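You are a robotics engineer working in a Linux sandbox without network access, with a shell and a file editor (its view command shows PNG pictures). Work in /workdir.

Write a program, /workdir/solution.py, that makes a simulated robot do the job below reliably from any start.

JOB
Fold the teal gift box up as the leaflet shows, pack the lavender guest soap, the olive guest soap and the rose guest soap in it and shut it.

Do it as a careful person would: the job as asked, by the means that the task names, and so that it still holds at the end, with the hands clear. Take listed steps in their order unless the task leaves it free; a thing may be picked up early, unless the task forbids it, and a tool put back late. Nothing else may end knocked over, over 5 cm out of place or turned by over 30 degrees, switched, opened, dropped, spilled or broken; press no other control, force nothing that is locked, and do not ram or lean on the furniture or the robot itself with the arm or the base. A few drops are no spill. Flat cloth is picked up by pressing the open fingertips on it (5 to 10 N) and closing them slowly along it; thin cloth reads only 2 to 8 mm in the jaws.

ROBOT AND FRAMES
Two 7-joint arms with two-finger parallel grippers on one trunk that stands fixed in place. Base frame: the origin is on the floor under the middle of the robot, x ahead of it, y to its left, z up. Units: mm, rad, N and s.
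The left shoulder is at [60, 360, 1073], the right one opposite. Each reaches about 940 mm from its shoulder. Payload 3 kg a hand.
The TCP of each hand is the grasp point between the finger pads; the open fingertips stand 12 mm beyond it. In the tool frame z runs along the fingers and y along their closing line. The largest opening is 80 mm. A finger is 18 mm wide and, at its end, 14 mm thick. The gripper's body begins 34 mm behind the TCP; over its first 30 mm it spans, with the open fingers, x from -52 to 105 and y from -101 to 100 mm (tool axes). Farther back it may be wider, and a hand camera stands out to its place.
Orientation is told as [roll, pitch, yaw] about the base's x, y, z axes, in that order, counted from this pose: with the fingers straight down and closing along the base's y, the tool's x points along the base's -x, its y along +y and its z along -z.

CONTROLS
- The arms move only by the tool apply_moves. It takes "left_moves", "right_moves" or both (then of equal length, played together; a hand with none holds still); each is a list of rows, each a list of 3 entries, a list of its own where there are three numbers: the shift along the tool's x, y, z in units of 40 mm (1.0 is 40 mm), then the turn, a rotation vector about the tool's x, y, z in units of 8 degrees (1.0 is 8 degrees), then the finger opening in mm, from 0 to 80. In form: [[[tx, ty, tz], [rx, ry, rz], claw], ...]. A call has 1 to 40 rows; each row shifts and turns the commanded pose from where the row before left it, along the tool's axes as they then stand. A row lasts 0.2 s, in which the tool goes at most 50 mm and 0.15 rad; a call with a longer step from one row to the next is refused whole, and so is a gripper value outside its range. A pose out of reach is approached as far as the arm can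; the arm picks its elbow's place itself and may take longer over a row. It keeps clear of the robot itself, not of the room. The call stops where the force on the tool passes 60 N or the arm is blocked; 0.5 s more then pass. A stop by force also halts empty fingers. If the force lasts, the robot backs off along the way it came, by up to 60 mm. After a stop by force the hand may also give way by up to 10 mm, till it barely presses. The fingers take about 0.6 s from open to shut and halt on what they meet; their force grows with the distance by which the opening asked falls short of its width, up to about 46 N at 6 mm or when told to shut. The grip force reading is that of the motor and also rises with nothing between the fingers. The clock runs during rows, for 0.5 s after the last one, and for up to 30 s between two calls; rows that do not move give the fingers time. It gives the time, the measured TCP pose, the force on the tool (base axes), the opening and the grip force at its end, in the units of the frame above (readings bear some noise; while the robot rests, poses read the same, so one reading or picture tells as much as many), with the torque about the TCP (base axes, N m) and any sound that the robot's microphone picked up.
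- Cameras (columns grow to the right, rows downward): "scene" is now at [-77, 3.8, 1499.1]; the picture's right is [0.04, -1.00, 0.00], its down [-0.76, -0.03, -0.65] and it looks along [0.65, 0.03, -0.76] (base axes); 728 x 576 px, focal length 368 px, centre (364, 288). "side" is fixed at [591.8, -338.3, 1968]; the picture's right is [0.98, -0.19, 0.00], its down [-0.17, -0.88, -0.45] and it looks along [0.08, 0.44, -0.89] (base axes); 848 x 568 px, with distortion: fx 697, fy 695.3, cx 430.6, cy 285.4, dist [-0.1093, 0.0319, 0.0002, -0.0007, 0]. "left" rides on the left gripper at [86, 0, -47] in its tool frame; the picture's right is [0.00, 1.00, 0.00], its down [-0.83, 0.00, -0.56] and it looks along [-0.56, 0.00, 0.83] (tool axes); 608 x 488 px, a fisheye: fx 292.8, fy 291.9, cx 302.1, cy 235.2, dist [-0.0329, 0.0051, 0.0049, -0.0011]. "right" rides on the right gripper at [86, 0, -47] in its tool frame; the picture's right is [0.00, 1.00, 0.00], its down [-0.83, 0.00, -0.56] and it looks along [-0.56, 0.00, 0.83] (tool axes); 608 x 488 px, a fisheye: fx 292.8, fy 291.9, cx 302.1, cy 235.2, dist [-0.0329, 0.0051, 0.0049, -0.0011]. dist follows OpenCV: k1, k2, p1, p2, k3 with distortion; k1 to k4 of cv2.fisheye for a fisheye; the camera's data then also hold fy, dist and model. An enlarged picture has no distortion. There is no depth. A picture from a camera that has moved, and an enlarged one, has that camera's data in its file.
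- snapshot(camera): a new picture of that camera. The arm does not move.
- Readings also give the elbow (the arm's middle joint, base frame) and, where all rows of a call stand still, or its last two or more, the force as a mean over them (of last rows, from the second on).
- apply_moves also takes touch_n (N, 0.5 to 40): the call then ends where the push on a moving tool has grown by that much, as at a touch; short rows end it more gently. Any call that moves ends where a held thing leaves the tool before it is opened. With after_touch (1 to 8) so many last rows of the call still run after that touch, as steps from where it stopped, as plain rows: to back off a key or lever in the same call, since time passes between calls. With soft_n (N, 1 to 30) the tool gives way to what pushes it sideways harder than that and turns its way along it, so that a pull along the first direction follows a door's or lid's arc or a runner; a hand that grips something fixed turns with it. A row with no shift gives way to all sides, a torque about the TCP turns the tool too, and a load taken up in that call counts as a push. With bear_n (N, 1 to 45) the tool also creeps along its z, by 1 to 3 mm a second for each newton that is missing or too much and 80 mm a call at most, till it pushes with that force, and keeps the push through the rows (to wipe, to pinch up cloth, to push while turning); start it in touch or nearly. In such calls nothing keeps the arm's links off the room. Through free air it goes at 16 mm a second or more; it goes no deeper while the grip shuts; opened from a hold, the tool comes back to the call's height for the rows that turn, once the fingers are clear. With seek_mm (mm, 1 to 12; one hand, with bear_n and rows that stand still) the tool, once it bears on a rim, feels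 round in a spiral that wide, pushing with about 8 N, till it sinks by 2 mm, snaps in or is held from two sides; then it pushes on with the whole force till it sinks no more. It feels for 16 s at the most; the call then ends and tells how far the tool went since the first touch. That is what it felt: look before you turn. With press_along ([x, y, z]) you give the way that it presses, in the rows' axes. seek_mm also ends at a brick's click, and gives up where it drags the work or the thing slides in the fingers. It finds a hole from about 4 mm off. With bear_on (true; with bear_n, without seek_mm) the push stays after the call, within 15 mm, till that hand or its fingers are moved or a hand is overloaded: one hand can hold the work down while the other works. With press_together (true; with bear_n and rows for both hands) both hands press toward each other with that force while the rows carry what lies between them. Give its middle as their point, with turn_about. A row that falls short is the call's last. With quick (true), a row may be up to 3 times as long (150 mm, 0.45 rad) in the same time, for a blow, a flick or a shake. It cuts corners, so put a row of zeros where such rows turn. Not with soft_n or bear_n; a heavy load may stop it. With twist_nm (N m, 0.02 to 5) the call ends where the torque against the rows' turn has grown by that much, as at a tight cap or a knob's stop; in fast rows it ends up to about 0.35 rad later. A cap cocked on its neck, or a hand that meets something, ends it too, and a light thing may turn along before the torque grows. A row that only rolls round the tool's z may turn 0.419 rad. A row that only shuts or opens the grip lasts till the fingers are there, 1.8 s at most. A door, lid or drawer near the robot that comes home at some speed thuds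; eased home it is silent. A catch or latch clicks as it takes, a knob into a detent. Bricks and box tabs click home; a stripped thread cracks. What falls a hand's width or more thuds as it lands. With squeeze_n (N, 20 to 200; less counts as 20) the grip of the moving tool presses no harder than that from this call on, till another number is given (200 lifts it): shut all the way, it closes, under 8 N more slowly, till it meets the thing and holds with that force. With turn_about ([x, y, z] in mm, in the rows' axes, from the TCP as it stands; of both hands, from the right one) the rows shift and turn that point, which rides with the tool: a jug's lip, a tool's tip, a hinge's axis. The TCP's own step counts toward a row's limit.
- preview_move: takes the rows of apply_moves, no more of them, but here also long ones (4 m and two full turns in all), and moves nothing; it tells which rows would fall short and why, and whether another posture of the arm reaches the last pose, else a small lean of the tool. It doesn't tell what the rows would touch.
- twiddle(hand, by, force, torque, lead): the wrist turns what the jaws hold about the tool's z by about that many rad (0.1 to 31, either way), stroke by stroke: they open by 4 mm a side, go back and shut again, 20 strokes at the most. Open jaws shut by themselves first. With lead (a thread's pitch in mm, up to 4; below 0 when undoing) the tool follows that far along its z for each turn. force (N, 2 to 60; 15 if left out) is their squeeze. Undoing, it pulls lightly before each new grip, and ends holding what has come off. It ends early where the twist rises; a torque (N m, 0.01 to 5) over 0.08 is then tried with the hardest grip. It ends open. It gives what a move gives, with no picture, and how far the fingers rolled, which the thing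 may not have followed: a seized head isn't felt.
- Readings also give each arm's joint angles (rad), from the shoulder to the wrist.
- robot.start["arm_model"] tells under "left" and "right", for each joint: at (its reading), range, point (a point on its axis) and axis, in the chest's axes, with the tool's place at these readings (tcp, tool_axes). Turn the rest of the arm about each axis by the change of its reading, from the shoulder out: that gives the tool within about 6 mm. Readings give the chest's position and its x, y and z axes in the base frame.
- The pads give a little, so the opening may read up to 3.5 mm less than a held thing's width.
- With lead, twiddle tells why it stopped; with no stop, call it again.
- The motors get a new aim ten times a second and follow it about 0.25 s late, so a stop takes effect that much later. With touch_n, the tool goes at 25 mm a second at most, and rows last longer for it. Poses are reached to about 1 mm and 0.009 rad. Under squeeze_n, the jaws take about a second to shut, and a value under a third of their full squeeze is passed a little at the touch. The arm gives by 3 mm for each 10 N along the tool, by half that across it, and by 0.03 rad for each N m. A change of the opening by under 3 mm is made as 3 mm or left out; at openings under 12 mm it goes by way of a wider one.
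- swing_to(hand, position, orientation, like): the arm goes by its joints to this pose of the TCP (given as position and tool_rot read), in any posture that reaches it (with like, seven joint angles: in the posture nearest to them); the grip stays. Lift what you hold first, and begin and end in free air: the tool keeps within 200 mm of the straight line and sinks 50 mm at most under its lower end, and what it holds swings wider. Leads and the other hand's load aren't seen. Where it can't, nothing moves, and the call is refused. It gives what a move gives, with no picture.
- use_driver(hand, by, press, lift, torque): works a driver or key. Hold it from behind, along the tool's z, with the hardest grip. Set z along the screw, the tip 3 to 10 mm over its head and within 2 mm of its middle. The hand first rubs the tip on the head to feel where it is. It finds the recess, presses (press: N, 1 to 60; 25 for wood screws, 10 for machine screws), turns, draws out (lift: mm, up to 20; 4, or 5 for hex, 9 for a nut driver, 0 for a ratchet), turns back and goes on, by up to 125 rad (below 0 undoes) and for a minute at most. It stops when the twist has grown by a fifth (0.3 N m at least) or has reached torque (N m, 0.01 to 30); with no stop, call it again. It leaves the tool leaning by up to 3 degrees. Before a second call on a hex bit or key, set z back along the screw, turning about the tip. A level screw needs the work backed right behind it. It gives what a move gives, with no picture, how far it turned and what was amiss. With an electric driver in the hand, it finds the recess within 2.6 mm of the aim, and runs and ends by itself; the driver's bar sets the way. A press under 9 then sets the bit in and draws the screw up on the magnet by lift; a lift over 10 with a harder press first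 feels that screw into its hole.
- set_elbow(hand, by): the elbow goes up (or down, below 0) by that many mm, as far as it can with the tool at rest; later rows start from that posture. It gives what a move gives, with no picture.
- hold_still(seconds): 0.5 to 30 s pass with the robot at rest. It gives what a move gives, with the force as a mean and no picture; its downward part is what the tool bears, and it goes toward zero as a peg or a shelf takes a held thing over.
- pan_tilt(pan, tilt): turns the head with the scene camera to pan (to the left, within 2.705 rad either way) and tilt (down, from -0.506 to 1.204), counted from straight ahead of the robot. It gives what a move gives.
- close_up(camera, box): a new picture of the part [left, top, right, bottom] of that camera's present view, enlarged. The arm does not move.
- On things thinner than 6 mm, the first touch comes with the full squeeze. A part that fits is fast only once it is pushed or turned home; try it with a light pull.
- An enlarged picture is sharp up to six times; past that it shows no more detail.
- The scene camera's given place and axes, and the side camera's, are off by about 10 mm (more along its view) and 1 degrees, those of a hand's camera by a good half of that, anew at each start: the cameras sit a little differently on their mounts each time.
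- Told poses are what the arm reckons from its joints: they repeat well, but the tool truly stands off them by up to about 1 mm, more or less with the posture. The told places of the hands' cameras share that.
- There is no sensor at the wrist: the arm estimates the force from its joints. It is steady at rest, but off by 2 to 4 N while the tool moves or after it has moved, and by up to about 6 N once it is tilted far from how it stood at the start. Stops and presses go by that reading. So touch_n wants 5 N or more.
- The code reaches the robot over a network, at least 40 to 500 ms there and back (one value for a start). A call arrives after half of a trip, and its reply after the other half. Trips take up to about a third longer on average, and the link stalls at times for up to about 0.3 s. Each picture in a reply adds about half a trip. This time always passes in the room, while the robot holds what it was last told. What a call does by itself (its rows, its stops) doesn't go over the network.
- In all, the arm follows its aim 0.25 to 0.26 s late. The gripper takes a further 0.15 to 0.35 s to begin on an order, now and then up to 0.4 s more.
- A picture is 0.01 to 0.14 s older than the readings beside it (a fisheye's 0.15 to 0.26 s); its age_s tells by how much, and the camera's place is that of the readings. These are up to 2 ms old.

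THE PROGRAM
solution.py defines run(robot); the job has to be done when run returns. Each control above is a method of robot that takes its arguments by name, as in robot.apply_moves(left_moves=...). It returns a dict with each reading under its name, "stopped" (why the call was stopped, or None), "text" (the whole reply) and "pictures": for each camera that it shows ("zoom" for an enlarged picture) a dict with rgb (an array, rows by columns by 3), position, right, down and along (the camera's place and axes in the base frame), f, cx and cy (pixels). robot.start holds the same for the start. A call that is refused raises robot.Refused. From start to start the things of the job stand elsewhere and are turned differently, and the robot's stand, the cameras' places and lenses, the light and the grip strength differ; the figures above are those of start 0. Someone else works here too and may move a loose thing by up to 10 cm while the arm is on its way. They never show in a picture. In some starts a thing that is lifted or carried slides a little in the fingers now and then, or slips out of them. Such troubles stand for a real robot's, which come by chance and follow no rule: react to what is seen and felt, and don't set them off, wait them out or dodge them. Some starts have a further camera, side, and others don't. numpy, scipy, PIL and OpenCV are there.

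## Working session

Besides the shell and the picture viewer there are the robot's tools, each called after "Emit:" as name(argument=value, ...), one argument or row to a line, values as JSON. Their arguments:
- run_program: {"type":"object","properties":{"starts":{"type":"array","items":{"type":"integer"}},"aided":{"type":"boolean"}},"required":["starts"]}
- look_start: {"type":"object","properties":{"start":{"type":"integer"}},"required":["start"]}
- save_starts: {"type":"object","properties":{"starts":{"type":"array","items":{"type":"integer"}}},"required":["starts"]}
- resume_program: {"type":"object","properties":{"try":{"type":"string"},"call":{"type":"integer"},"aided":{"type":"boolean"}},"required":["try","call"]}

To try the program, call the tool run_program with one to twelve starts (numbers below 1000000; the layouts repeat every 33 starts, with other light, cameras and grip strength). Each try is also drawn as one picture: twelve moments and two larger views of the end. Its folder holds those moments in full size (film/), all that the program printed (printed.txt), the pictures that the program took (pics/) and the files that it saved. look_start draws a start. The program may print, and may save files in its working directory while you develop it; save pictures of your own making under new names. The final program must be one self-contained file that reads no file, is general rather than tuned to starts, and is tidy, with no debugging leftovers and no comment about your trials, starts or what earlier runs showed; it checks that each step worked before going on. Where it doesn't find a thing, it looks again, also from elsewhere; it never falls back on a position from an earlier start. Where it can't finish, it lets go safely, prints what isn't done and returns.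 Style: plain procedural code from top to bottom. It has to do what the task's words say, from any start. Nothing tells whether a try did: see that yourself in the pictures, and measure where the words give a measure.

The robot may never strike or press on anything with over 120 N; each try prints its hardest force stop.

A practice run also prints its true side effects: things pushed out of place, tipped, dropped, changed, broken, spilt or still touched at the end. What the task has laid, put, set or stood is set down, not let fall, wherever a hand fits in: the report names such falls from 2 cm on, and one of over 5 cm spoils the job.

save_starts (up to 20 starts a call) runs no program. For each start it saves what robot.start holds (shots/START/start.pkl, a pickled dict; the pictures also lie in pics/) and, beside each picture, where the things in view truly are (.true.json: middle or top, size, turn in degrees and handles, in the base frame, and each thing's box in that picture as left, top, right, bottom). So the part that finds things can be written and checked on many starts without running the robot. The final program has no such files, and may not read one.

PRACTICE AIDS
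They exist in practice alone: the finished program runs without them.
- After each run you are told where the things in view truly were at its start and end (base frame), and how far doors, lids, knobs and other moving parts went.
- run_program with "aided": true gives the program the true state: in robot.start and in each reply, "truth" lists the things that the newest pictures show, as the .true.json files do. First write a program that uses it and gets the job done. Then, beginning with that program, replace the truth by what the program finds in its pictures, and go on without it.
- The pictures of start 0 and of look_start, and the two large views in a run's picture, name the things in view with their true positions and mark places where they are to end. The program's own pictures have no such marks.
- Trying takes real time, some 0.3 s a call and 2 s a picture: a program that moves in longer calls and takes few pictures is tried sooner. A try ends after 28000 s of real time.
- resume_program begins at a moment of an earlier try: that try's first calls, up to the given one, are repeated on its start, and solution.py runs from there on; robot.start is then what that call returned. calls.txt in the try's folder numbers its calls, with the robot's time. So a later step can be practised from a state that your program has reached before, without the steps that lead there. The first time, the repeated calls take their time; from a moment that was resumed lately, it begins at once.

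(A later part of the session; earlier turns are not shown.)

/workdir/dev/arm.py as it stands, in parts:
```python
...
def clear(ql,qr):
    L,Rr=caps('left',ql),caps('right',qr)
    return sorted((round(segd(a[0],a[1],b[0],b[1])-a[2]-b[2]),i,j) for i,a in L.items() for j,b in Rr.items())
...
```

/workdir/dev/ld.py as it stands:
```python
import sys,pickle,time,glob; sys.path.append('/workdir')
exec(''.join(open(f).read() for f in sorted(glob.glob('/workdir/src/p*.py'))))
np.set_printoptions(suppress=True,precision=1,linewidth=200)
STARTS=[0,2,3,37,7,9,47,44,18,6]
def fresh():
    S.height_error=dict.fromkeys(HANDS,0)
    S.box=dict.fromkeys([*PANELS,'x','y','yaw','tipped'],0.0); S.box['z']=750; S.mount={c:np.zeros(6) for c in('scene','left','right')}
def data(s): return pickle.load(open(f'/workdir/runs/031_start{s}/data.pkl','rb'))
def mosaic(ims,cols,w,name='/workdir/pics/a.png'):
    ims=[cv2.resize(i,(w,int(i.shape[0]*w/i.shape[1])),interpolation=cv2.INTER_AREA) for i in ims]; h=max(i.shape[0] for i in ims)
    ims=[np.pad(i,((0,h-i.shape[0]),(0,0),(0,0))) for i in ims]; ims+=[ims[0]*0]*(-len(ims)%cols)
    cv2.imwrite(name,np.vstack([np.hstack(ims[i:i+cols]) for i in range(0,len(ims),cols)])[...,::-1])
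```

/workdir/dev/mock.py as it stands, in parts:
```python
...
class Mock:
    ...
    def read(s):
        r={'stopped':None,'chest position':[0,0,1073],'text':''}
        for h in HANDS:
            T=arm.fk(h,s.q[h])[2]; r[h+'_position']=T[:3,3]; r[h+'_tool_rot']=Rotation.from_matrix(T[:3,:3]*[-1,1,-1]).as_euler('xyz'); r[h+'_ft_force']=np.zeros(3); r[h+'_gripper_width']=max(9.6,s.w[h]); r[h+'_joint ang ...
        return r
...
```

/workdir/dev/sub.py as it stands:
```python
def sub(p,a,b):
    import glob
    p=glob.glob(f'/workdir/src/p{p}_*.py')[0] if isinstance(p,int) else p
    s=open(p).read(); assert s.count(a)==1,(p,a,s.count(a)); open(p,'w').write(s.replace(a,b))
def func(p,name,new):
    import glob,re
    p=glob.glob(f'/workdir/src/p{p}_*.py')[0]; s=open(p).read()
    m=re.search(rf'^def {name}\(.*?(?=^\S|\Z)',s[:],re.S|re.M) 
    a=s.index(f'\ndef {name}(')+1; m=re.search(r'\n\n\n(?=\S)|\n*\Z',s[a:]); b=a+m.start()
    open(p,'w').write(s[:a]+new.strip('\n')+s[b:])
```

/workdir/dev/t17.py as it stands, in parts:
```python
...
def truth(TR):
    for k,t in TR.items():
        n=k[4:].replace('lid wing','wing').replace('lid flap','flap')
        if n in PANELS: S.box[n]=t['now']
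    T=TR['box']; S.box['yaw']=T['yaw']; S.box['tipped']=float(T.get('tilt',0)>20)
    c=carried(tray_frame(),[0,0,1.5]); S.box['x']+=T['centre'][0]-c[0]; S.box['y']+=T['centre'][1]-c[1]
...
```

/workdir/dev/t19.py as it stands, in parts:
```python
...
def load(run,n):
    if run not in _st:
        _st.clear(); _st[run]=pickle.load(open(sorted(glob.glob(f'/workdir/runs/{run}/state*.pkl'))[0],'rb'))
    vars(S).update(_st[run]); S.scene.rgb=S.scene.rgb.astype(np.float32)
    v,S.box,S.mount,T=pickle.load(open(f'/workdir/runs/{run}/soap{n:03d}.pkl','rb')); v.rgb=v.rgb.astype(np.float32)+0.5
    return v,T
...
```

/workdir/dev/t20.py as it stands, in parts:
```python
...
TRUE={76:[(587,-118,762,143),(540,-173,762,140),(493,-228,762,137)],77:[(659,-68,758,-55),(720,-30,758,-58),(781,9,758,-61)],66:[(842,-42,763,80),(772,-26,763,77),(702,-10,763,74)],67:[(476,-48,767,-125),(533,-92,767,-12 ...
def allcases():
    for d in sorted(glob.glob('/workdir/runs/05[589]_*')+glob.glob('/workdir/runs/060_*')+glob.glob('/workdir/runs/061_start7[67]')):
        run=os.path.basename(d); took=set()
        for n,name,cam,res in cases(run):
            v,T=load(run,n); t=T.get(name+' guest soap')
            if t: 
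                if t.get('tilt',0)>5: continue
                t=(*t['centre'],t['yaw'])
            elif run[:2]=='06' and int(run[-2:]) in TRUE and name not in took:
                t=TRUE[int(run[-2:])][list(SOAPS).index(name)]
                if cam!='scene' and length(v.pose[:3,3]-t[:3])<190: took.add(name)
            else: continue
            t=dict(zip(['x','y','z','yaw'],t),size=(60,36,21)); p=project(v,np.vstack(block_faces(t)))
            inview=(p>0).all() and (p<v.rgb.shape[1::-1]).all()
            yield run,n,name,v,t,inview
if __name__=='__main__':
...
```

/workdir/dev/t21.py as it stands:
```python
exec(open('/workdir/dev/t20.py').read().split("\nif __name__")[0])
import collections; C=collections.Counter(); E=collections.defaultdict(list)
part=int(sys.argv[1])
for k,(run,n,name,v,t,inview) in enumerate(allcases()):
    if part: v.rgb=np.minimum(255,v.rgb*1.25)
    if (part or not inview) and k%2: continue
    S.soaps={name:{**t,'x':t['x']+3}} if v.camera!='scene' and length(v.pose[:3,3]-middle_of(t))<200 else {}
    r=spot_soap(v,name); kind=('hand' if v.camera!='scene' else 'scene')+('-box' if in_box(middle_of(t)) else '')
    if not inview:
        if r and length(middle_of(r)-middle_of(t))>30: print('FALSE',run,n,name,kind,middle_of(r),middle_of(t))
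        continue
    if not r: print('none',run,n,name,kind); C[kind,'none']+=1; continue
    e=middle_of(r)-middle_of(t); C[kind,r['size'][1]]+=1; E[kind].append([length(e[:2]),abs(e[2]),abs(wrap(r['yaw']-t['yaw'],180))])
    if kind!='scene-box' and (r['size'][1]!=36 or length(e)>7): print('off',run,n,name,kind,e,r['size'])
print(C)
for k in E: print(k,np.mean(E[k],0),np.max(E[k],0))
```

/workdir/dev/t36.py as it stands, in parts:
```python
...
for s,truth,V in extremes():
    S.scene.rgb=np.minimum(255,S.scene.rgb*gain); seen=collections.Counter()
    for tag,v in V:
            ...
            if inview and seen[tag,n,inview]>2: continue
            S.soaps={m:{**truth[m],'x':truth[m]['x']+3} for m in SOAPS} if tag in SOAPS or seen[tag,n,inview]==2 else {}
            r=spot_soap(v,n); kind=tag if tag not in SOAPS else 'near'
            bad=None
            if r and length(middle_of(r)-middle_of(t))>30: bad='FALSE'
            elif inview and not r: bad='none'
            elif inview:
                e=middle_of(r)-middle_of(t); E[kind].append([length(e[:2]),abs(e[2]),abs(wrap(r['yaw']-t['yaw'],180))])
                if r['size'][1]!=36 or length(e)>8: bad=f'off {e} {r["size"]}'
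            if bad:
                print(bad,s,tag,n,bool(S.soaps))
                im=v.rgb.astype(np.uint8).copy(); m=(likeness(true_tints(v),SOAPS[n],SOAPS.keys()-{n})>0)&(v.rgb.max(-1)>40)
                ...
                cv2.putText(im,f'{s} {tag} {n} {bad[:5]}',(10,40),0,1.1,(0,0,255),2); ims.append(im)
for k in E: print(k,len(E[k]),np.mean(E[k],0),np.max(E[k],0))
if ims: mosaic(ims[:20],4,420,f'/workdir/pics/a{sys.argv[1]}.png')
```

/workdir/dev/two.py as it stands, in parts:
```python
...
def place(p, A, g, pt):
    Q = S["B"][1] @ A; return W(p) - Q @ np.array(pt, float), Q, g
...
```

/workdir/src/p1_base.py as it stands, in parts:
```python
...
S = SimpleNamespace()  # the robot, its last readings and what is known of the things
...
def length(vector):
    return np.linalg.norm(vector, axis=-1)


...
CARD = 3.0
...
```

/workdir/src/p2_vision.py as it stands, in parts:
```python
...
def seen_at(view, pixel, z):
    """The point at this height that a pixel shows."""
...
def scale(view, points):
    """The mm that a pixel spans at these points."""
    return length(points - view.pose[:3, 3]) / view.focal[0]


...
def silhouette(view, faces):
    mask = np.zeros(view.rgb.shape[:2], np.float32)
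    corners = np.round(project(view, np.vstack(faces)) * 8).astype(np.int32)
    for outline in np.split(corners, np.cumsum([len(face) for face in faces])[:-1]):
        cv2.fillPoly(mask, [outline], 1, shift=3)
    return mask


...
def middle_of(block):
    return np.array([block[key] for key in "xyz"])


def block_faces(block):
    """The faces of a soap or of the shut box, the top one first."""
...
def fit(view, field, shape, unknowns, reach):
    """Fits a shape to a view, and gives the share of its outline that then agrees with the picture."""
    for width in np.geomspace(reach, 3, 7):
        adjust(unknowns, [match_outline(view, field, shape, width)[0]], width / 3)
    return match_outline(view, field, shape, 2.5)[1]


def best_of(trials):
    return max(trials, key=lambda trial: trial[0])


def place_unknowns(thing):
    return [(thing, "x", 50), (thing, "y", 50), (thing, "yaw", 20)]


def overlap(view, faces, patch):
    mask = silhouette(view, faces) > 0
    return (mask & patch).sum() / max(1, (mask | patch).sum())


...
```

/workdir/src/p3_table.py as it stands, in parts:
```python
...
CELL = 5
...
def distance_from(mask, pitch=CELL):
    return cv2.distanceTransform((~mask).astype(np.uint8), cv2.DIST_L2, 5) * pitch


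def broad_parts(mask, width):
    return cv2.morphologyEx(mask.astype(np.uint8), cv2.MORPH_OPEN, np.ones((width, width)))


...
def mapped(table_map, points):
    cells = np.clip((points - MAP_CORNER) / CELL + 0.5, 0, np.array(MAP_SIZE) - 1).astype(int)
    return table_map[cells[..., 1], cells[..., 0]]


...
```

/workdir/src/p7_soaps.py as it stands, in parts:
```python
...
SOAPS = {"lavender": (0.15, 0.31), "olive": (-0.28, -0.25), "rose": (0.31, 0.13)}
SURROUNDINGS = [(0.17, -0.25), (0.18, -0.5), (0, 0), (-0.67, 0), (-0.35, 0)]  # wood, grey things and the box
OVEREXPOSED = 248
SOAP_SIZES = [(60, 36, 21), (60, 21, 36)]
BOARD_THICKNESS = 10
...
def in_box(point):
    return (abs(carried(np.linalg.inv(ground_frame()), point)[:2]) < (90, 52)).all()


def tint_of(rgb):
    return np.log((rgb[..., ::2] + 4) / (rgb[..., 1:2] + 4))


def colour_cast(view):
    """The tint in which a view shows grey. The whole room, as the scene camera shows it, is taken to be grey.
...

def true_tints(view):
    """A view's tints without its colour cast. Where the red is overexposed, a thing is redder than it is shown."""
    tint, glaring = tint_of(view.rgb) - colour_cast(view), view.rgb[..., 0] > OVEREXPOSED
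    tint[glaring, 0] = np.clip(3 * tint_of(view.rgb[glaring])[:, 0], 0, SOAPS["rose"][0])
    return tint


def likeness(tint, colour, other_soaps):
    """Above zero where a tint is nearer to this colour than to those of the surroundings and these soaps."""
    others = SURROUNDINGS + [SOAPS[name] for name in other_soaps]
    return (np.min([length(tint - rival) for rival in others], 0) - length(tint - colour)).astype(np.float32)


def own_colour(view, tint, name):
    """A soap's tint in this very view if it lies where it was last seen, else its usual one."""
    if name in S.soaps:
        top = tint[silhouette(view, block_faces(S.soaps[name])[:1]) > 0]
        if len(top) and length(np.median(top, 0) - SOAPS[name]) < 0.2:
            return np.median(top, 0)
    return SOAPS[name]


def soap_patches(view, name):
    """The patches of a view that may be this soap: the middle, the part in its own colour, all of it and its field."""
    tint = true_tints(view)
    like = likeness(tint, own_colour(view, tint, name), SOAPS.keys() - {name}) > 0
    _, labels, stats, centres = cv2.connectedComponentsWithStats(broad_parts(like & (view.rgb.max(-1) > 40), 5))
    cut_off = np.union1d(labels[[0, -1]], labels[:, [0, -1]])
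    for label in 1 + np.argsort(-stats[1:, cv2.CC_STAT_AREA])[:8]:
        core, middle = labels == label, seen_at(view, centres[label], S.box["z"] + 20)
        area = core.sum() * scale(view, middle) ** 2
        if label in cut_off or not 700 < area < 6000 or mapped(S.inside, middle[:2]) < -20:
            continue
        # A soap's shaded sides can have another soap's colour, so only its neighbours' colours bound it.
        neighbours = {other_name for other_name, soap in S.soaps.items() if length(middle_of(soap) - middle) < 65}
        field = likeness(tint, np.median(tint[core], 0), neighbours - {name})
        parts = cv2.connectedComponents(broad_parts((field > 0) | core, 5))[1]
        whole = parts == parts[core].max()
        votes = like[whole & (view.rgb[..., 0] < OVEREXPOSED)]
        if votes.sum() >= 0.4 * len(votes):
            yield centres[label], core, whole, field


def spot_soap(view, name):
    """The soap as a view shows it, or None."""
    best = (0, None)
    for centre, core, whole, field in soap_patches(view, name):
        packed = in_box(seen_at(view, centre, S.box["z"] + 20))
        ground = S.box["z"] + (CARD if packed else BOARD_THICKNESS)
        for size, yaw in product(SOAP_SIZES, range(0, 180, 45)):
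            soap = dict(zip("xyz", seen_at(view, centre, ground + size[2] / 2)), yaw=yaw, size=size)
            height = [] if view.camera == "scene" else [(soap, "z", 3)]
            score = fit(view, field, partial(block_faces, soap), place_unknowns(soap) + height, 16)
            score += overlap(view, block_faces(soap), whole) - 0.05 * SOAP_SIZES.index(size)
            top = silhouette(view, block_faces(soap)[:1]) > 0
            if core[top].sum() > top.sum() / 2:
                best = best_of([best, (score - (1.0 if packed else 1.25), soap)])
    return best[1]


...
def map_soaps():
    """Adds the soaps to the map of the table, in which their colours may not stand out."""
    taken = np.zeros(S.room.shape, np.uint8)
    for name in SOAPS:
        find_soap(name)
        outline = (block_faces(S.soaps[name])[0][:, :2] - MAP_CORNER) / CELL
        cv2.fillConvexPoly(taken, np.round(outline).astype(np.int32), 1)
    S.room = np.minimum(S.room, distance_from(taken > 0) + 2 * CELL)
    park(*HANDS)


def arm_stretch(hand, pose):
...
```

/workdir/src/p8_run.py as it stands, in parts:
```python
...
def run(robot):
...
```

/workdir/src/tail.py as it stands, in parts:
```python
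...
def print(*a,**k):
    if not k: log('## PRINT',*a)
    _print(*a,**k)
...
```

```bash
cd /workdir && sed -i "s/if r\['size'\]\[1\]!=36 or length(e)>8/if r['size'][1]!=36 or length(e)>(8 if kind in('tile','near') else 20)/" dev/t36.py && sed -i "s/print(bad,s,tag,n,bool(S.soaps))/print(bad,s,tag,n,bool(S.soaps),r and middle_of(r))/" dev/t36.py && (python dev/t36.py 1 > /tmp/o1 2>&1 & python dev/t36.py 1.12 > /tmp/o2 2>&1; wait); cat /tmp/o1 /tmp/o2
```

```text
FALSE 20 high rose False [1001.3 1135.8  691.9]
off [-5.3  2.8  7.5] (60, 21, 36) 346 tile olive False [ 474.7 -236.2  770.7]
off [-5.3  2.8  7.5] (60, 21, 36) 346 tile olive True [ 474.7 -236.2  770.7]
off [-20.9 -13.2 -15.4] (60, 36, 21) 346 high rose False [ 393.1 -224.2  747.8]
none 346 box lavender False None
FALSE 433 high rose False [892.  960.3 741. ]
tile 71 [1.7 0.2 0.7] [6.  7.5 2. ]
box 19 [5.9 4.3 0.3] [14.7  8.4  0.7]
near 34 [2.2 1.5 0.2] [3.9 5.4 0.7]
high 40 [4.7 4.1 0.5] [24.7 15.4  1.4]
none 20 tile lavender False None
FALSE 20 tile rose False [651.3 -63.8 761. ]
none 20 tile lavender True None
FALSE 20 tile rose False [651.4 -63.7 761. ]
none 20 tile rose True None
FALSE 20 tile rose False [651.8 -63.7 761. ]
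off [-5.3  2.8  7.5] (60, 21, 36) 346 tile olive False [ 474.7 -236.2  770.7]
off [-5.3  2.8  7.5] (60, 21, 36) 346 tile olive True [ 474.7 -236.2  770.7]
none 346 high lavender False None
FALSE 346 high rose False [ 388.6 -225.8  743.8]
none 346 box lavender False None
FALSE 346 box rose False [ 550.7 -270.4  758.3]
none 346 high lavender True None
none 404 tile olive False None
none 404 tile rose False None
none 404 tile rose True None
none 404 tile lavender False None
none 404 high lavender False None
FALSE 404 high rose False [ 680.8 -239.7  772.6]
FALSE 409 high rose False [1000.7  964.   734.4]
FALSE 433 tile rose False [1036.   201.4  755.1]
FALSE 433 high rose False [889.4 945.2 744.6]
tile 63 [1.8 0.2 0.7] [6.  7.5 2.1]
box 19 [5.7 4.  0.3] [14.8  8.5  0.7]
near 34 [2.2 1.5 0.2] [3.9 5.6 0.7]
high 36 [4.2 4.  0.4] [12.4 11.6  1.2]
```

View /workdir/pics/a1.12.png

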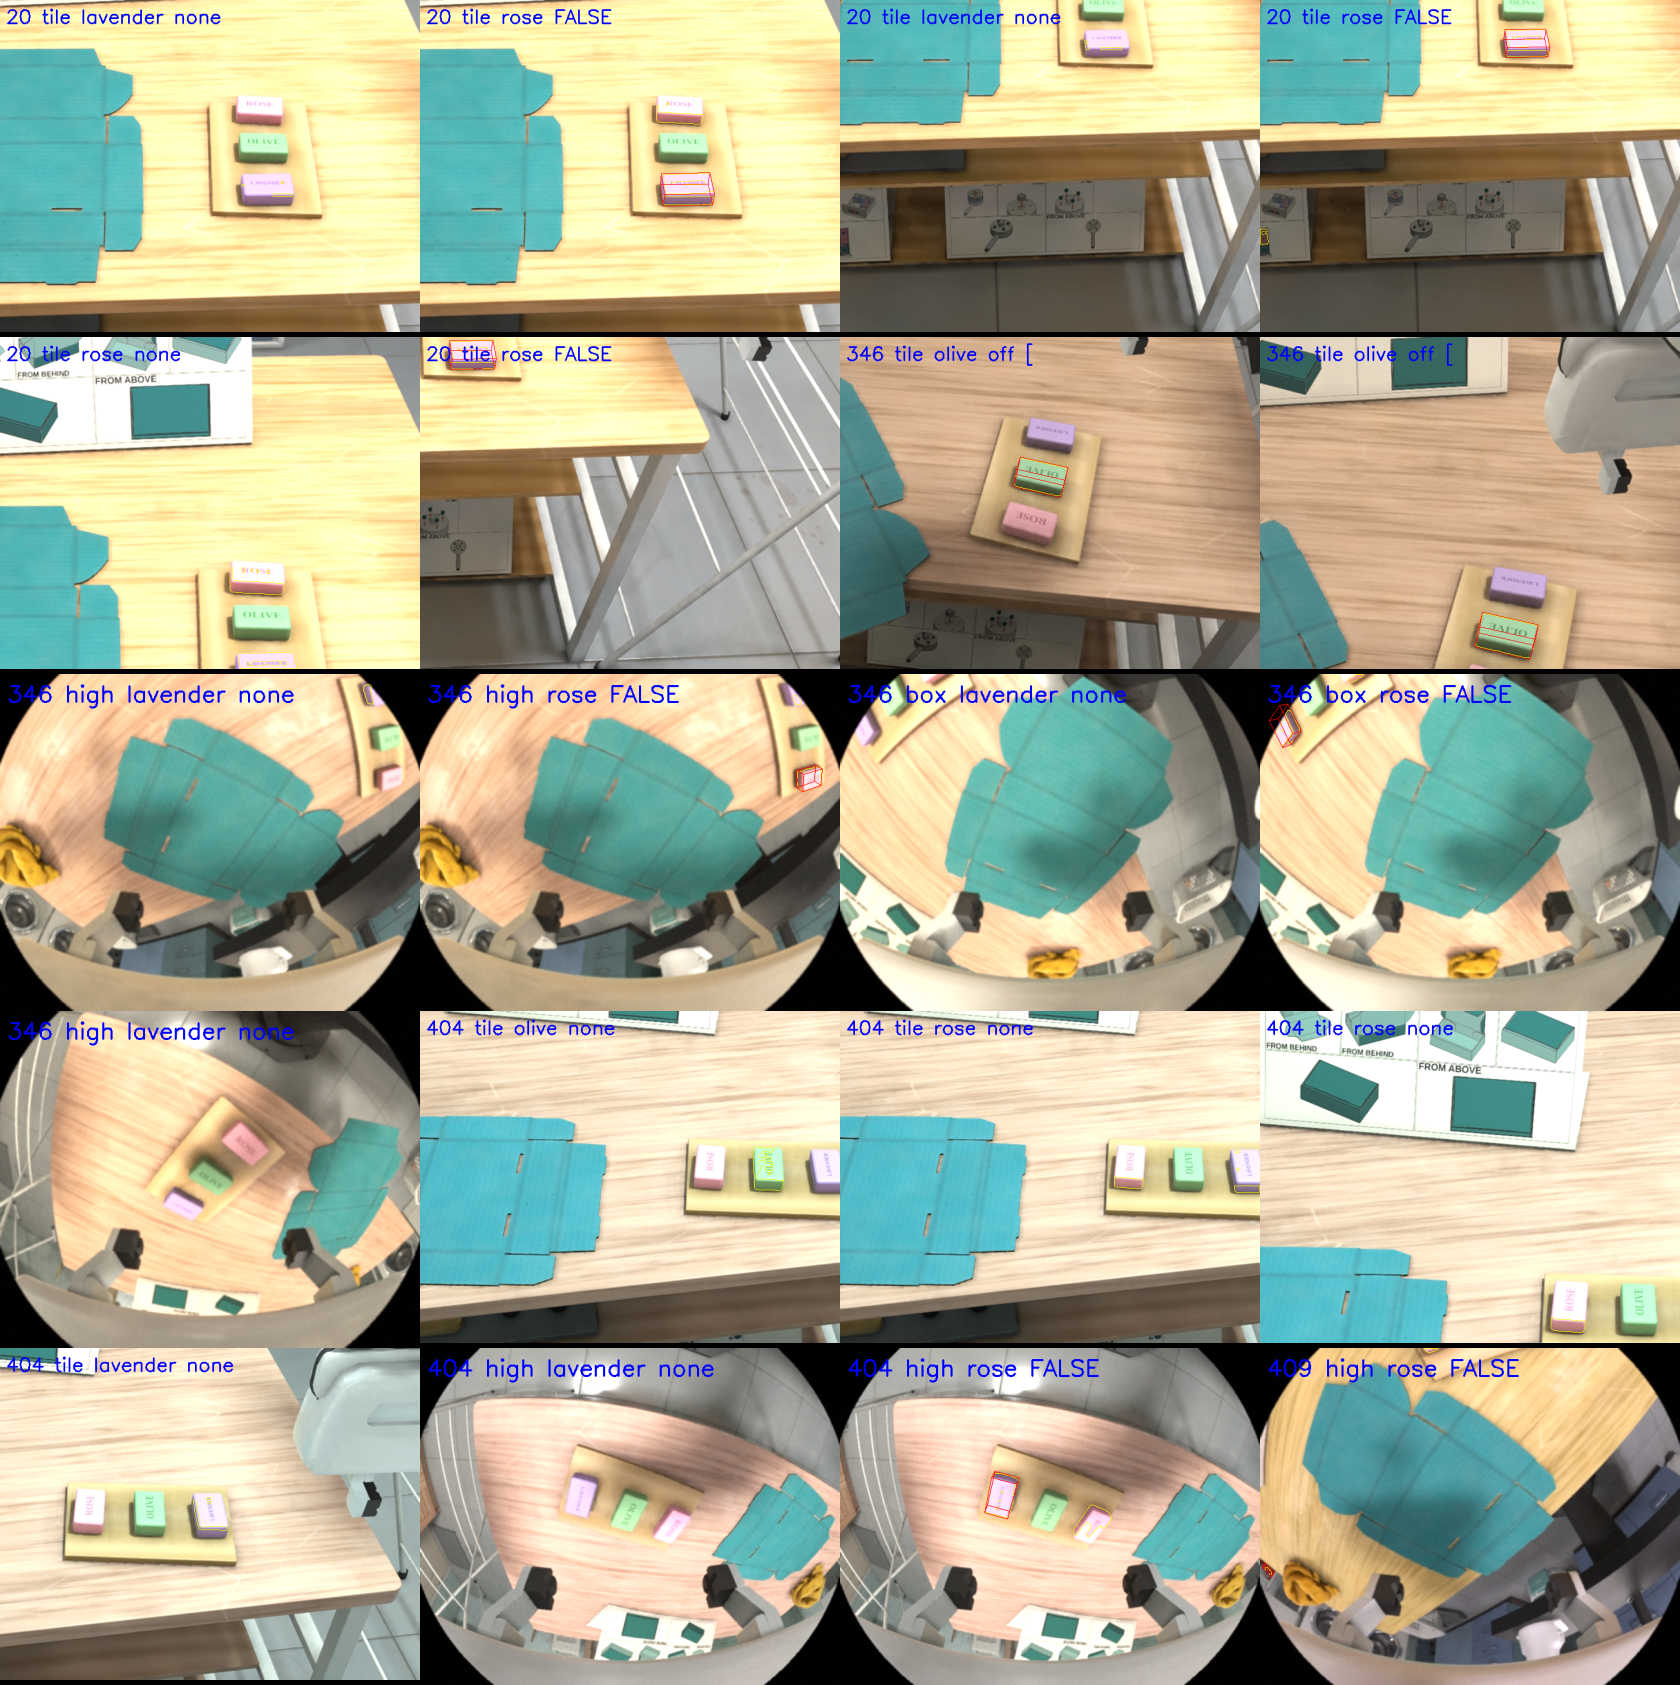

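```bash
cd /workdir && python - <<'E'
exec(open('dev/sub.py').read())
func(7,'true_tints','''
def own_colour(view, tint, name, usual):
    """A soap's tint in this very view if it lies where it was last seen, else the usual one."""
    if name in S.soaps:
        top = tint[silhouette(view, block_faces(S.soaps[name])[:1]) > 0]
        if len(top) and length(np.median(top, 0) - usual) < 0.2:
            return np.median(top, 0)
    return usual
''')
s=open('src/p7_soaps.py').read()
a=s.index('def own_colour(view, tint, name):'); b=s.index('def soap_patches')
s=s[:a]+s[b:]
s=s.replace("SURROUNDINGS = [",'LOOKALIKES = {"lavender": ["rose"], "olive": [], "rose": ["lavender"]}\nSURROUNDINGS = [')
open('src/p7_soaps.py','w').write(s)
func(7,'soap_patches','''
def soaps_near(point, radius):
    return {name for name, soap in S.soaps.items() if length(middle_of(soap) - point) < radius}


def soap_patches(view, name, shade):
    """The patches in a shade that may be this soap: the middle, the part in that shade, all of it and its field."""
    tint, glaring = tint_of(view.rgb) - colour_cast(view), view.rgb[..., 0] > OVEREXPOSED
    tint[glaring, 0] = SOAPS["rose"][0]  # these places are redder than the camera can show
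    like = likeness(tint, own_colour(view, tint, name, SOAPS[shade]), SOAPS.keys() - {shade}) > 0
    count, labels, stats, centres = cv2.connectedComponentsWithStats(broad_parts(like & (view.rgb.max(-1) > 40), 5))
    for label in sorted({*range(1, count)} - {*labels[[0, -1]].flat, *labels[:, [0, -1]].flat}):
        middle = seen_at(view, centres[label], S.box["z"] + 20)
        pixel = scale(view, middle)
        if pixel > 1.5 or not 700 < stats[label, cv2.CC_STAT_AREA] * pixel ** 2 < 6000:
            continue
        if mapped(S.inside, middle[:2]) < -20 or soaps_near(middle, 20) & {*LOOKALIKES[name]}:
            continue
        # A soap's shaded sides can have another soap's colour, so only its neighbours' colours bound it.
        core = labels == label
        field = likeness(tint, np.median(tint[core], 0), soaps_near(middle, 65) - {name, shade})
        parts = cv2.connectedComponents(broad_parts((field > 0) | core, 5))[1]
        whole = parts == parts[core].max()
        if glaring[whole].mean() < 0.9:
            yield centres[label], core, whole, field
''')
func(7,'spot_soap','''
def fit_soap(view, centre, core, whole, field):
    """The soap that is most like a patch, after a score that is above zero where it is like enough."""
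    best = (0, None)
    packed = in_box(seen_at(view, centre, S.box["z"] + 20))
    ground = S.box["z"] + (CARD if packed else BOARD_THICKNESS)
    blue = np.median(tint_of(view.rgb[core])[:, 1])
    for size, yaw in product(SOAP_SIZES, range(0, 180, 45)):
        soap = dict(zip("xyz", seen_at(view, centre, ground + size[2] / 2)), yaw=yaw, size=size, blue=blue)
        height = [] if view.camera == "scene" else [(soap, "z", 3)]
        score = fit(view, field, partial(block_faces, soap), place_unknowns(soap) + height, 16)
        score += overlap(view, block_faces(soap), whole) - 0.05 * SOAP_SIZES.index(size)
        top = silhouette(view, block_faces(soap)[:1]) > 0
        if core[top].sum() > top.sum() / 2:
            best = best_of([best, (score - (1.0 if packed else 1.25), soap)])
    return best


def spot_soap(view, name):
    """The soap as a view shows it, or None. In glaring light it can have its lookalike's shade, but not its place."""
    for shade in [name] + LOOKALIKES[name]:
        _, soap = best_of([(0, None)] + [fit_soap(view, *patch) for patch in soap_patches(view, name, shade)])
        if soap:
            return soap
    return None
''')
sub(7,'''    S.room = np.minimum(S.room, distance_from(taken > 0) + 2 * CELL)
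''','''    S.room = np.minimum(S.room, distance_from(taken > 0) + 2 * CELL)
    if S.soaps["rose"]["blue"] > S.soaps["lavender"]["blue"]:
        S.soaps.update(rose=S.soaps["lavender"], lavender=S.soaps["rose"])
''')
sub(7,'''"""Adds the soaps to the map of the table, in which their colours may not stand out."""''','''"""Adds the soaps to the map of the table, in which they may not stand out. The bluer lookalike is lavender."""''')
E
python - <<'E'
s=open('/workdir/dev/t36.py').read()
s=s.replace("or seen[tag,n,inview]==2 else {}","or seen[tag,n,inview]==2 else {m:truth[m] for m in SOAPS if m!=n}")
s=s.replace("            bad=None\n","            bad=None\n            if r and tag=='tile': B[n]=round(float(r['blue']),2)\n").replace("seen=collections.Counter()","seen=collections.Counter(); B={}")
s=s.replace("for k in E: print","    print(s,B)\nfor k in E: print")
open('/workdir/dev/t36.py','w').write(s)
s=open('/workdir/dev/t20.py').read()
s=s.replace("            yield run,n,name,v,t,inview","""            OTH.clear()
            for k,m in enumerate(SOAPS):
                u=T.get(m+' guest soap'); u=(*u['centre'],u['yaw']) if u else TRUE[int(run[-2:])][k] if run[:2]=='06' else None
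                if u and m!=name: OTH[m]=dict(zip(['x','y','z','yaw'],u),size=(60,36,21))
            yield run,n,name,v,t,inview""").replace("def allcases","OTH={}\ndef allcases")
open('/workdir/dev/t20.py','w').write(s)
s=open('/workdir/dev/t21.py').read()
s=s.replace("    r=spot_soap","    S.soaps.update(OTH)\n    r=spot_soap")
open('/workdir/dev/t21.py','w').write(s)
E
(python dev/t36.py 1 > /tmp/o1 2>&1 & python dev/t36.py 1.12 > /tmp/o2 2>&1; wait); cat /tmp/o1 /tmp/o2
```

```text
20 {'lavender': 0.21, 'olive': -0.29, 'rose': 0.09}
344 {'lavender': 0.21, 'olive': -0.33, 'rose': 0.04}
off [-5.3  2.8  7.5] (60, 21, 36) 346 tile olive True [ 474.7 -236.2  770.7]
Traceback (most recent call last):
  File "/workdir/dev/t36.py", line 25, in <module>
    im=v.rgb.astype(np.uint8).copy(); m=(likeness(true_tints(v),SOAPS[n],SOAPS.keys()-{n})>0)&(v.rgb.max(-1)>40)
                                                  ^^^^^^^^^^
NameError: name 'true_tints' is not defined
20 {'lavender': 0.1, 'olive': -0.21, 'rose': 0.0}
344 {'lavender': 0.21, 'olive': -0.33, 'rose': 0.04}
off [-5.3  2.8  7.5] (60, 21, 36) 346 tile olive True [ 474.7 -236.2  770.7]
Traceback (most recent call last):
  File "/workdir/dev/t36.py", line 25, in <module>
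    im=v.rgb.astype(np.uint8).copy(); m=(likeness(true_tints(v),SOAPS[n],SOAPS.keys()-{n})>0)&(v.rgb.max(-1)>40)
                                                  ^^^^^^^^^^
NameError: name 'true_tints' is not defined
```

```bash
cd /workdir; (python dev/t21.py 0 > /tmp/o3 2>&1 & python dev/t21.py 1 >/tmp/o4 2>&1; wait); tail -n 40 /tmp/o[34]
```

```text
==> /tmp/o3 <==
none 055_start11 471 olive scene-box
off 059_start16 526 olive scene [-4.7  3.2  7. ] (60, 21, 36)
off 059_start16 549 rose scene [-4.7  2.9  7. ] (60, 21, 36)
off 061_start76 57 rose hand [ 6.8  3.9 -0.3] (60, 36, 21)
none 061_start76 491 rose hand
FALSE 061_start76 524 rose scene [548.9 156.7 754.1] [ 493 -228  762]
FALSE 061_start76 526 rose scene [548.8 156.6 754.1] [ 493 -228  762]
FALSE 061_start76 528 rose scene [548.8 156.7 754.1] [ 493 -228  762]
FALSE 061_start76 530 rose scene [548.7 156.7 754.1] [ 493 -228  762]
off 061_start76 541 rose hand [ 55.2 385.4  -5.9] (60, 36, 21)
FALSE 061_start76 578 rose scene [543.  155.5 761.6] [ 493 -228  762]
FALSE 061_start76 580 rose scene [542.8 155.4 761.6] [ 493 -228  762]
FALSE 061_start76 582 rose scene [556.3 158.1 754.1] [ 493 -228  762]
FALSE 061_start76 584 rose scene [542.8 155.4 761.6] [ 493 -228  762]
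off 061_start76 595 rose hand [ 55.6 383.3  -3.1] (60, 36, 21)
none 061_start77 65 rose hand
FALSE 061_start77 554 rose scene [601.1 150.7 750.5] [781   9 758]
FALSE 061_start77 565 rose hand [599.  150.1 749.8] [781   9 758]
FALSE 061_start77 595 rose scene [601.  150.7 750.5] [781   9 758]
FALSE 061_start77 606 rose hand [598.6 149.9 749.6] [781   9 758]
FALSE 061_start77 643 rose scene [600.5 150.9 750.5] [781   9 758]
FALSE 061_start77 654 rose hand [599.1 149.2 750.9] [781   9 758]
Counter({('scene', 36): 138, ('hand', 36): 87, ('scene-box', 36): 47, ('scene-box', 21): 17, ('scene', 21): 2, ('hand', 'none'): 2, ('scene-box', 'none'): 1})
scene [1.5 0.7 0.7] [5.6 7.  3.1]
hand [10.6  1.6  1.3] [389.3   6.6  38.4]
scene-box [2.6 2.3 0.6] [13.7  7.9  5.5]

==> /tmp/o4 <==
none 055_start11 471 olive scene-box
off 059_start16 526 olive scene [-4.6  3.2  7. ] (60, 21, 36)
off 060_start66 398 lavender hand [ 5.8 -0.  -9. ] (60, 36, 21)
off 061_start76 57 rose hand [10.3  8.9  7.2] (60, 36, 21)
FALSE 061_start76 526 rose scene [542.2 155.4 761.6] [ 493 -228  762]
FALSE 061_start76 530 rose scene [547.5 156.8 754.1] [ 493 -228  762]
off 061_start76 541 rose hand [ 54.7 386.3  -7.5] (60, 36, 21)
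FALSE 061_start76 578 rose scene [556.3 158.4 754.1] [ 493 -228  762]
FALSE 061_start76 580 rose scene [556.  158.2 754.1] [ 493 -228  762]
FALSE 061_start76 582 rose scene [556.3 158.6 754.1] [ 493 -228  762]
FALSE 061_start76 584 rose scene [556.1 158.2 754.1] [ 493 -228  762]
off 061_start76 595 rose hand [ 55.3 383.9  -3.9] (60, 36, 21)
none 061_start77 65 rose hand
off 061_start77 546 rose scene [-173.4  141.9   -7.5] (60, 36, 21)
none 061_start77 548 rose scene
FALSE 061_start77 554 rose scene [606.2 149.8 750.5] [781   9 758]
FALSE 061_start77 565 rose hand [599.  150.2 749.6] [781   9 758]
off 061_start77 587 rose scene [-174.4  141.    -7.5] (60, 36, 21)
FALSE 061_start77 595 rose scene [606.6 149.9 750.5] [781   9 758]
FALSE 061_start77 606 rose hand [598.5 150.  749.5] [781   9 758]
off 061_start77 635 rose scene [-187.7  140.     0. ] (60, 21, 36)
FALSE 061_start77 643 rose scene [593.5 149.2 758. ] [781   9 758]
FALSE 061_start77 654 rose hand [599.1 149.3 750.8] [781   9 758]
Counter({('scene', 36): 65, ('hand', 36): 47, ('scene-box', 36): 25, ('scene-box', 21): 9, ('scene', 21): 2, ('scene-box', 'none'): 1, ('hand', 'none'): 1, ('scene', 'none'): 1})
scene [11.5  0.9  2.2] [234.1   7.5  42.1]
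hand [18.4  2.1  2. ] [390.2   9.   38.1]
scene-box [2.5 2.3 0.7] [13.7  7.6  5.4]
```

```bash
cd /workdir && python - <<'E'
exec(open('dev/sub.py').read())
sub(7,"soaps_near(middle, 20) & {*LOOKALIKES[name]}","soaps_near(middle, 27) & {*LOOKALIKES[name]}")
sub(7,"if length(middle_of(soap) - point) < radius}","if length((middle_of(soap) - point)[:2]) < radius}")
sub('dev/t36.py',"true_tints(v)","tint_of(v.rgb)-colour_cast(v)")
sub('dev/t20.py',"                if u and m!=name:","                if m=='lavender' and m in took and run in('061_start76','061_start77'): u=(549,157,754,0) if run[-1]=='6' else (601,151,750,0)\n                if u and m!=name:")
sub('dev/t21.py',"    e=middle_of(r)","""    for c,*_ in soap_patches(v,name,name):
        dd=length((seen_at(v,c,S.box['z']+20)-middle_of(r))[:2])
        if dd<40: E[kind+'mid'].append([dd])
    e=middle_of(r)""")
E
(python dev/t36.py 1 > /tmp/o1 2>&1 & python dev/t36.py 1.12 > /tmp/o2 2>&1; wait); cat /tmp/o1 /tmp/o2
```

```text
20 {'lavender': 0.21, 'olive': -0.29, 'rose': 0.09}
344 {'lavender': 0.21, 'olive': -0.33, 'rose': 0.04}
off [-5.3  2.8  7.5] (60, 21, 36) 346 tile olive True [ 474.7 -236.2  770.7]
off [-5.3  2.8  7.5] (60, 21, 36) 346 tile olive True [ 474.7 -236.2  770.7]
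off [-20.9 -13.2 -15.4] (60, 36, 21) 346 high rose True [ 393.1 -224.2  747.8]
none 346 box lavender True None
346 {'rose': 0.02, 'lavender': 0.22, 'olive': -0.23}
368 {'lavender': 0.17, 'olive': -0.31, 'rose': -0.05}
375 {'lavender': 0.24, 'olive': -0.29, 'rose': 0.05}
377 {'lavender': 0.31, 'olive': -0.24, 'rose': 0.09}
397 {'lavender': 0.21, 'olive': -0.37, 'rose': 0.07}
404 {'olive': -0.25, 'rose': 0.06, 'lavender': 0.17}
409 {'rose': 0.14, 'lavender': 0.33, 'olive': -0.22}
none 433 box lavender True None
433 {'lavender': 0.37, 'olive': -0.2, 'rose': 0.19}
443 {'lavender': 0.31, 'olive': -0.24, 'rose': 0.12}
450 {'rose': 0.14, 'lavender': 0.33, 'olive': -0.15}
tile 71 [1.7 0.2 0.7] [6.  7.5 2. ]
box 18 [5.5 4.1 0.3] [14.7  8.4  0.7]
near 34 [2.2 1.5 0.2] [3.9 5.4 0.7]
high 40 [4.7 4.1 0.5] [24.7 15.4  1.4]
20 {'lavender': 0.1, 'olive': -0.21, 'rose': 0.0}
344 {'lavender': 0.21, 'olive': -0.33, 'rose': 0.04}
off [-5.3  2.8  7.5] (60, 21, 36) 346 tile olive True [ 474.7 -236.2  770.7]
off [-5.3  2.8  7.5] (60, 21, 36) 346 tile olive True [ 474.7 -236.2  770.7]
none 346 high lavender True None
FALSE 346 high rose True [ 389.6 -225.9  745.2]
346 {'rose': 0.02, 'lavender': 0.22, 'olive': -0.23}
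368 {'lavender': 0.17, 'olive': -0.31, 'rose': -0.05}
375 {'lavender': 0.23, 'olive': -0.29, 'rose': 0.05}
377 {'lavender': 0.27, 'olive': -0.24, 'rose': 0.09}
397 {'lavender': 0.21, 'olive': -0.37, 'rose': 0.07}
none 404 tile olive True None
404 {'rose': 0.0, 'olive': -0.16, 'lavender': 0.05}
409 {'rose': 0.14, 'lavender': 0.33, 'olive': -0.22}
none 433 box lavender True None
433 {'lavender': 0.37, 'olive': -0.2, 'rose': 0.19}
443 {'lavender': 0.31, 'olive': -0.24, 'rose': 0.12}
450 {'rose': 0.14, 'lavender': 0.33, 'olive': -0.15}
tile 70 [1.7 0.2 0.7] [6.  7.5 2.1]
box 19 [5.6 4.3 0.3] [14.8 11.1  0.8]
near 34 [2.2 1.5 0.2] [3.9 5.6 0.7]
high 39 [4.2 3.9 0.4] [12.4 11.6  1.2]
```

```bash
cd /workdir; (python dev/t21.py 0 > /tmp/o3 2>&1 & python dev/t21.py 1 >/tmp/o4 2>&1; wait); tail -n 40 /tmp/o[34]
```

```text
==> /tmp/o3 <==
none 055_start11 471 olive scene-box
off 059_start16 526 olive scene [-4.7  3.2  7. ] (60, 21, 36)
off 059_start16 549 rose scene [-4.7  2.9  7. ] (60, 21, 36)
off 061_start76 57 rose hand [ 6.8  3.9 -0.3] (60, 36, 21)
none 061_start76 491 rose hand
none 061_start76 541 rose hand
none 061_start76 595 rose hand
none 061_start77 65 rose hand
Counter({('scene', 36): 138, ('hand', 36): 85, ('scene-box', 36): 47, ('scene-box', 21): 17, ('hand', 'none'): 4, ('scene', 21): 2, ('scene-box', 'none'): 1})
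scenemid [1.4] [8.8]
scene [1.5 0.7 0.7] [5.6 7.  3.1]
handmid [0.9] [5.]
hand [1.7 1.5 0.4] [7.8 6.6 3.6]
scene-boxmid [3.4] [12.]
scene-box [2.6 2.3 0.6] [13.7  7.9  5.5]

==> /tmp/o4 <==
none 055_start11 471 olive scene-box
off 059_start16 526 olive scene [-4.6  3.2  7. ] (60, 21, 36)
off 060_start66 398 lavender hand [ 5.8 -0.  -9. ] (60, 36, 21)
off 061_start76 57 rose hand [10.3  8.9  7.2] (60, 36, 21)
none 061_start76 541 rose hand
none 061_start76 595 rose hand
none 061_start77 65 rose hand
none 061_start77 546 rose scene
none 061_start77 548 rose scene
none 061_start77 587 rose scene
none 061_start77 635 rose scene
Counter({('scene', 36): 63, ('hand', 36): 45, ('scene-box', 36): 25, ('scene-box', 21): 9, ('scene', 'none'): 4, ('hand', 'none'): 3, ('scene-box', 'none'): 1, ('scene', 21): 1})
scenemid [1.5] [8.8]
scene [1.4 0.7 0.6] [5.6 7.  2.5]
handmid [1.5] [14.]
hand [1.9 2.  0.4] [13.6  9.   1.1]
scene-boxmid [3.2] [12.]
scene-box [2.5 2.3 0.7] [13.7  7.6  5.4]
```

```bash
cd /workdir && cat > dev/t37.py <<'E'
exec(open('/workdir/dev/t19.py').read().split("\nif __name__")[0])
ims=[]
for run,n,name,g in (('055_start11',471,'olive',1),('061_start76',491,'rose',1),('061_start76',541,'rose',1),('061_start77',546,'rose',1.25),('061_start77',65,'rose',1),('061_start76',57,'rose',1.25)):
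    v,T=load(run,n); v.rgb=np.minimum(255,v.rgb*g); S.soaps={}
    t=tint_of(v.rgb)-colour_cast(v); t[v.rgb[...,0]>OVEREXPOSED,0]=.31
    im=v.rgb.astype(np.uint8).copy(); m=(likeness(t,SOAPS[name],SOAPS.keys()-{name})>0)&(v.rgb.max(-1)>40)
    cv2.drawContours(im,cv2.findContours(broad_parts(m,5),cv2.RETR_LIST,cv2.CHAIN_APPROX_NONE)[0],-1,(255,0,0)); ims.append(im)
mosaic(ims,3,560)
E
python dev/t37.py
```

```text
(no output)
```

View /workdir/pics/a.png

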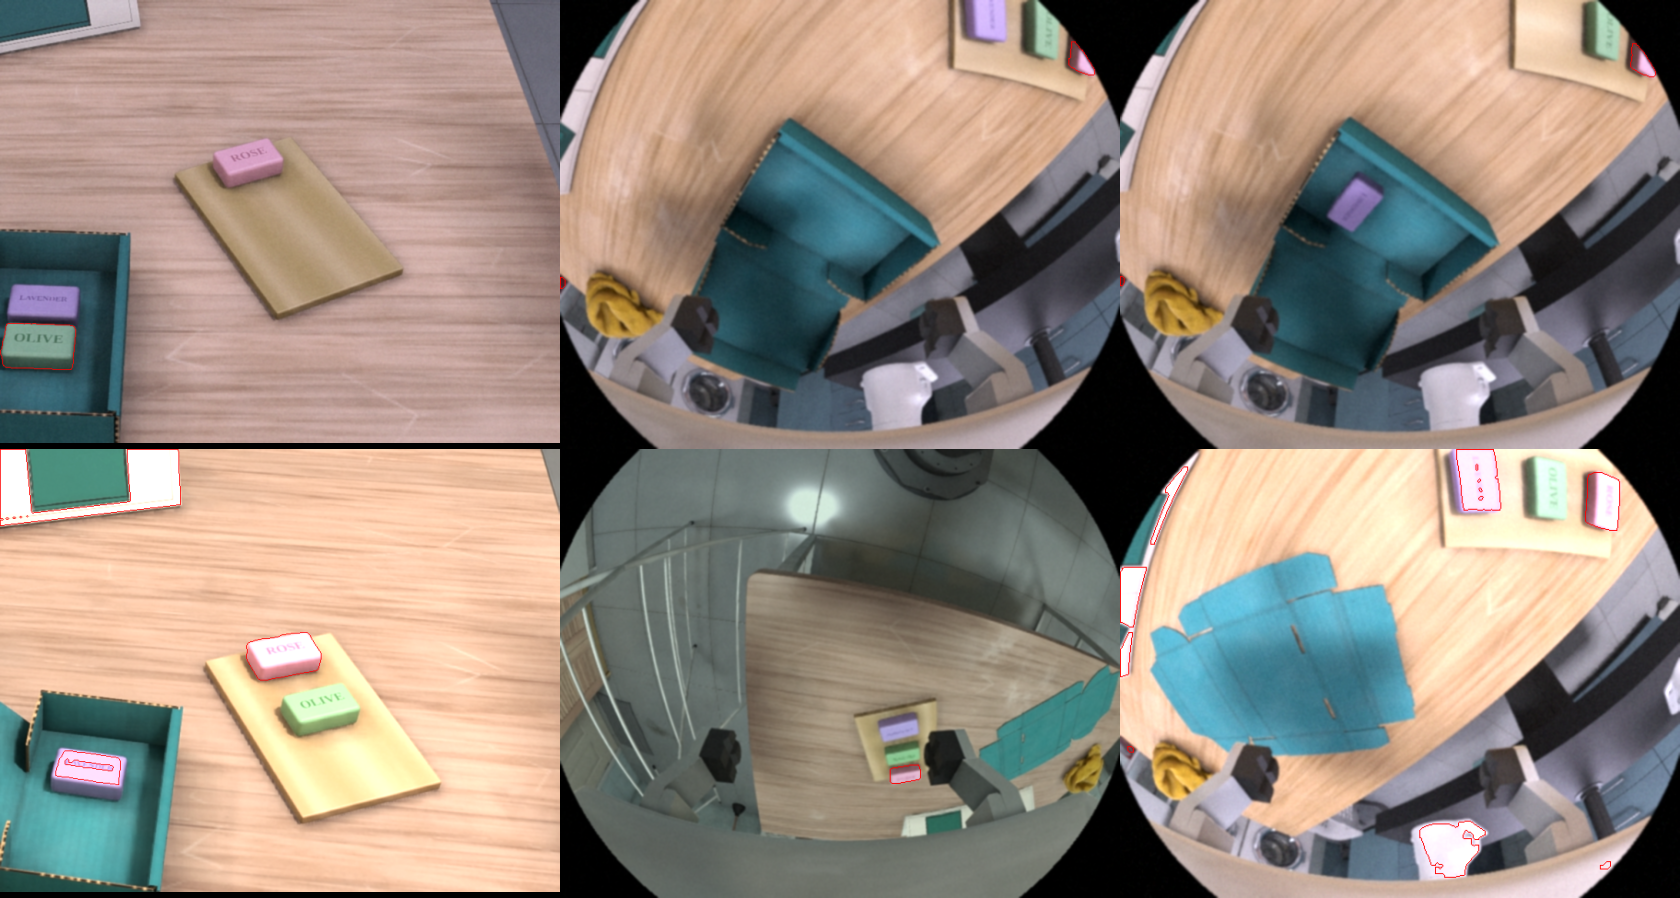

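```bash
cd /workdir && python - <<'E'
exec(open('dev/sub.py').read())
sub(7,'''    tint, glaring = tint_of(view.rgb) - colour_cast(view), view.rgb[..., 0] > OVEREXPOSED
''','''    tint = tint_of(view.rgb) - colour_cast(view)
    glaring = (view.rgb[..., 0] > OVEREXPOSED) & (view.rgb[..., 2] > view.rgb[..., 1] - 6)
''')
E
(python dev/t21.py 1 >/tmp/o4 2>&1 & python dev/t36.py 1.12 > /tmp/o2 2>&1; wait); cat /tmp/o4; grep -v "{" /tmp/o2
```

```text
none 055_start11 471 olive scene-box
off 059_start16 526 olive scene [-4.6  3.2  7. ] (60, 21, 36)
off 060_start66 398 lavender hand [ 5.7 -0.  -8.7] (60, 36, 21)
none 061_start76 32 olive scene
off 061_start76 57 rose hand [9.4 7.8 5.4] (60, 36, 21)
none 061_start76 541 rose hand
none 061_start76 595 rose hand
none 061_start77 65 rose hand
Counter({('scene', 36): 66, ('hand', 36): 45, ('scene-box', 36): 25, ('scene-box', 21): 9, ('hand', 'none'): 3, ('scene-box', 'none'): 1, ('scene', 21): 1, ('scene', 'none'): 1})
scenemid [1.4] [8.8]
scene [1.4 0.7 0.6] [5.6 7.  2.5]
handmid [1.7] [14.]
hand [1.9 1.9 0.4] [12.2  8.7  1.1]
scene-boxmid [3.2] [12.]
scene-box [2.5 2.3 0.7] [13.7  7.6  5.4]
off [-5.3  2.8  7.5] (60, 21, 36) 346 tile olive True [ 474.7 -236.2  770.7]
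off [-5.3  2.8  7.5] (60, 21, 36) 346 tile olive True [ 474.7 -236.2  770.7]
none 346 high lavender True None
FALSE 346 high rose True [ 383.8 -229.   736.6]
none 404 tile olive True None
none 433 box lavender True None
tile 70 [1.7 0.2 0.7] [6.  7.5 2.1]
box 19 [5.4 4.1 0.3] [14.8  8.6  0.7]
near 34 [2.2 1.5 0.2] [3.9 5.6 0.7]
high 39 [4.2 3.9 0.4] [12.4 12.   1.1]
```

```bash
cd /workdir; (python dev/t21.py 0 > /tmp/o3 2>&1 & python dev/t36.py 1 >/tmp/o1 2>&1; wait); cat /tmp/o3;  grep -v "{" /tmp/o1; grep -n "soap" src/tail.py; cat src/m1.py
```

```text
none 055_start11 471 olive scene-box
off 059_start16 526 olive scene [-4.7  3.2  7. ] (60, 21, 36)
off 059_start16 549 rose scene [-4.7  2.9  7. ] (60, 21, 36)
off 061_start76 57 rose hand [ 6.8  3.9 -0.3] (60, 36, 21)
none 061_start76 491 rose hand
none 061_start76 541 rose hand
none 061_start76 595 rose hand
none 061_start77 65 rose hand
Counter({('scene', 36): 138, ('hand', 36): 85, ('scene-box', 36): 47, ('scene-box', 21): 17, ('hand', 'none'): 4, ('scene', 21): 2, ('scene-box', 'none'): 1})
scenemid [1.4] [8.8]
scene [1.5 0.7 0.7] [5.6 7.  3.1]
handmid [0.9] [5.]
hand [1.7 1.5 0.4] [7.8 6.6 3.6]
scene-boxmid [3.4] [12.]
scene-box [2.6 2.3 0.6] [13.7  7.9  5.5]
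off [-5.3  2.8  7.5] (60, 21, 36) 346 tile olive True [ 474.7 -236.2  770.7]
off [-5.3  2.8  7.5] (60, 21, 36) 346 tile olive True [ 474.7 -236.2  770.7]
FALSE 346 high rose True [ 386.8 -227.1  740.3]
none 346 box lavender True None
none 433 box lavender True None
tile 71 [1.7 0.2 0.7] [6.  7.5 2. ]
box 18 [5.4 4.1 0.3] [14.7  8.4  0.7]
near 34 [2.2 1.5 0.2] [3.9 5.4 0.7]
high 39 [4.2 3.9 0.4] [12.4 10.   1.1]
20:                if k=='box' or 'soap' in k: now[k[:4]]=(*[round(v) for v in t['centre']],round(t['yaw']),round(t.get('tilt',0)))
50:_ss=spot_soap
51:def spot_soap(view,name):
52:    r=_ss(view,name); t=TR.get(name+' guest soap')
53:    if not r: log('## soap',name,view.camera,'none')
55:        log('## soap',name,view.camera,np.round([r[k] for k in 'xyz']),r['size'][1],*(['err',np.array([r[k] for k in 'xyz'])-t['centre'],round(wrap(r['yaw']-t['yaw'],180),1)] if t else []))
57:        im=view.rgb.astype(np.uint8); _pickle.dump((SimpleNamespace(**{**vars(view),'rgb':im}),dict(S.box),S.mount,TR),open(f'soap{S.robot.n:03d}.pkl','wb'))
```

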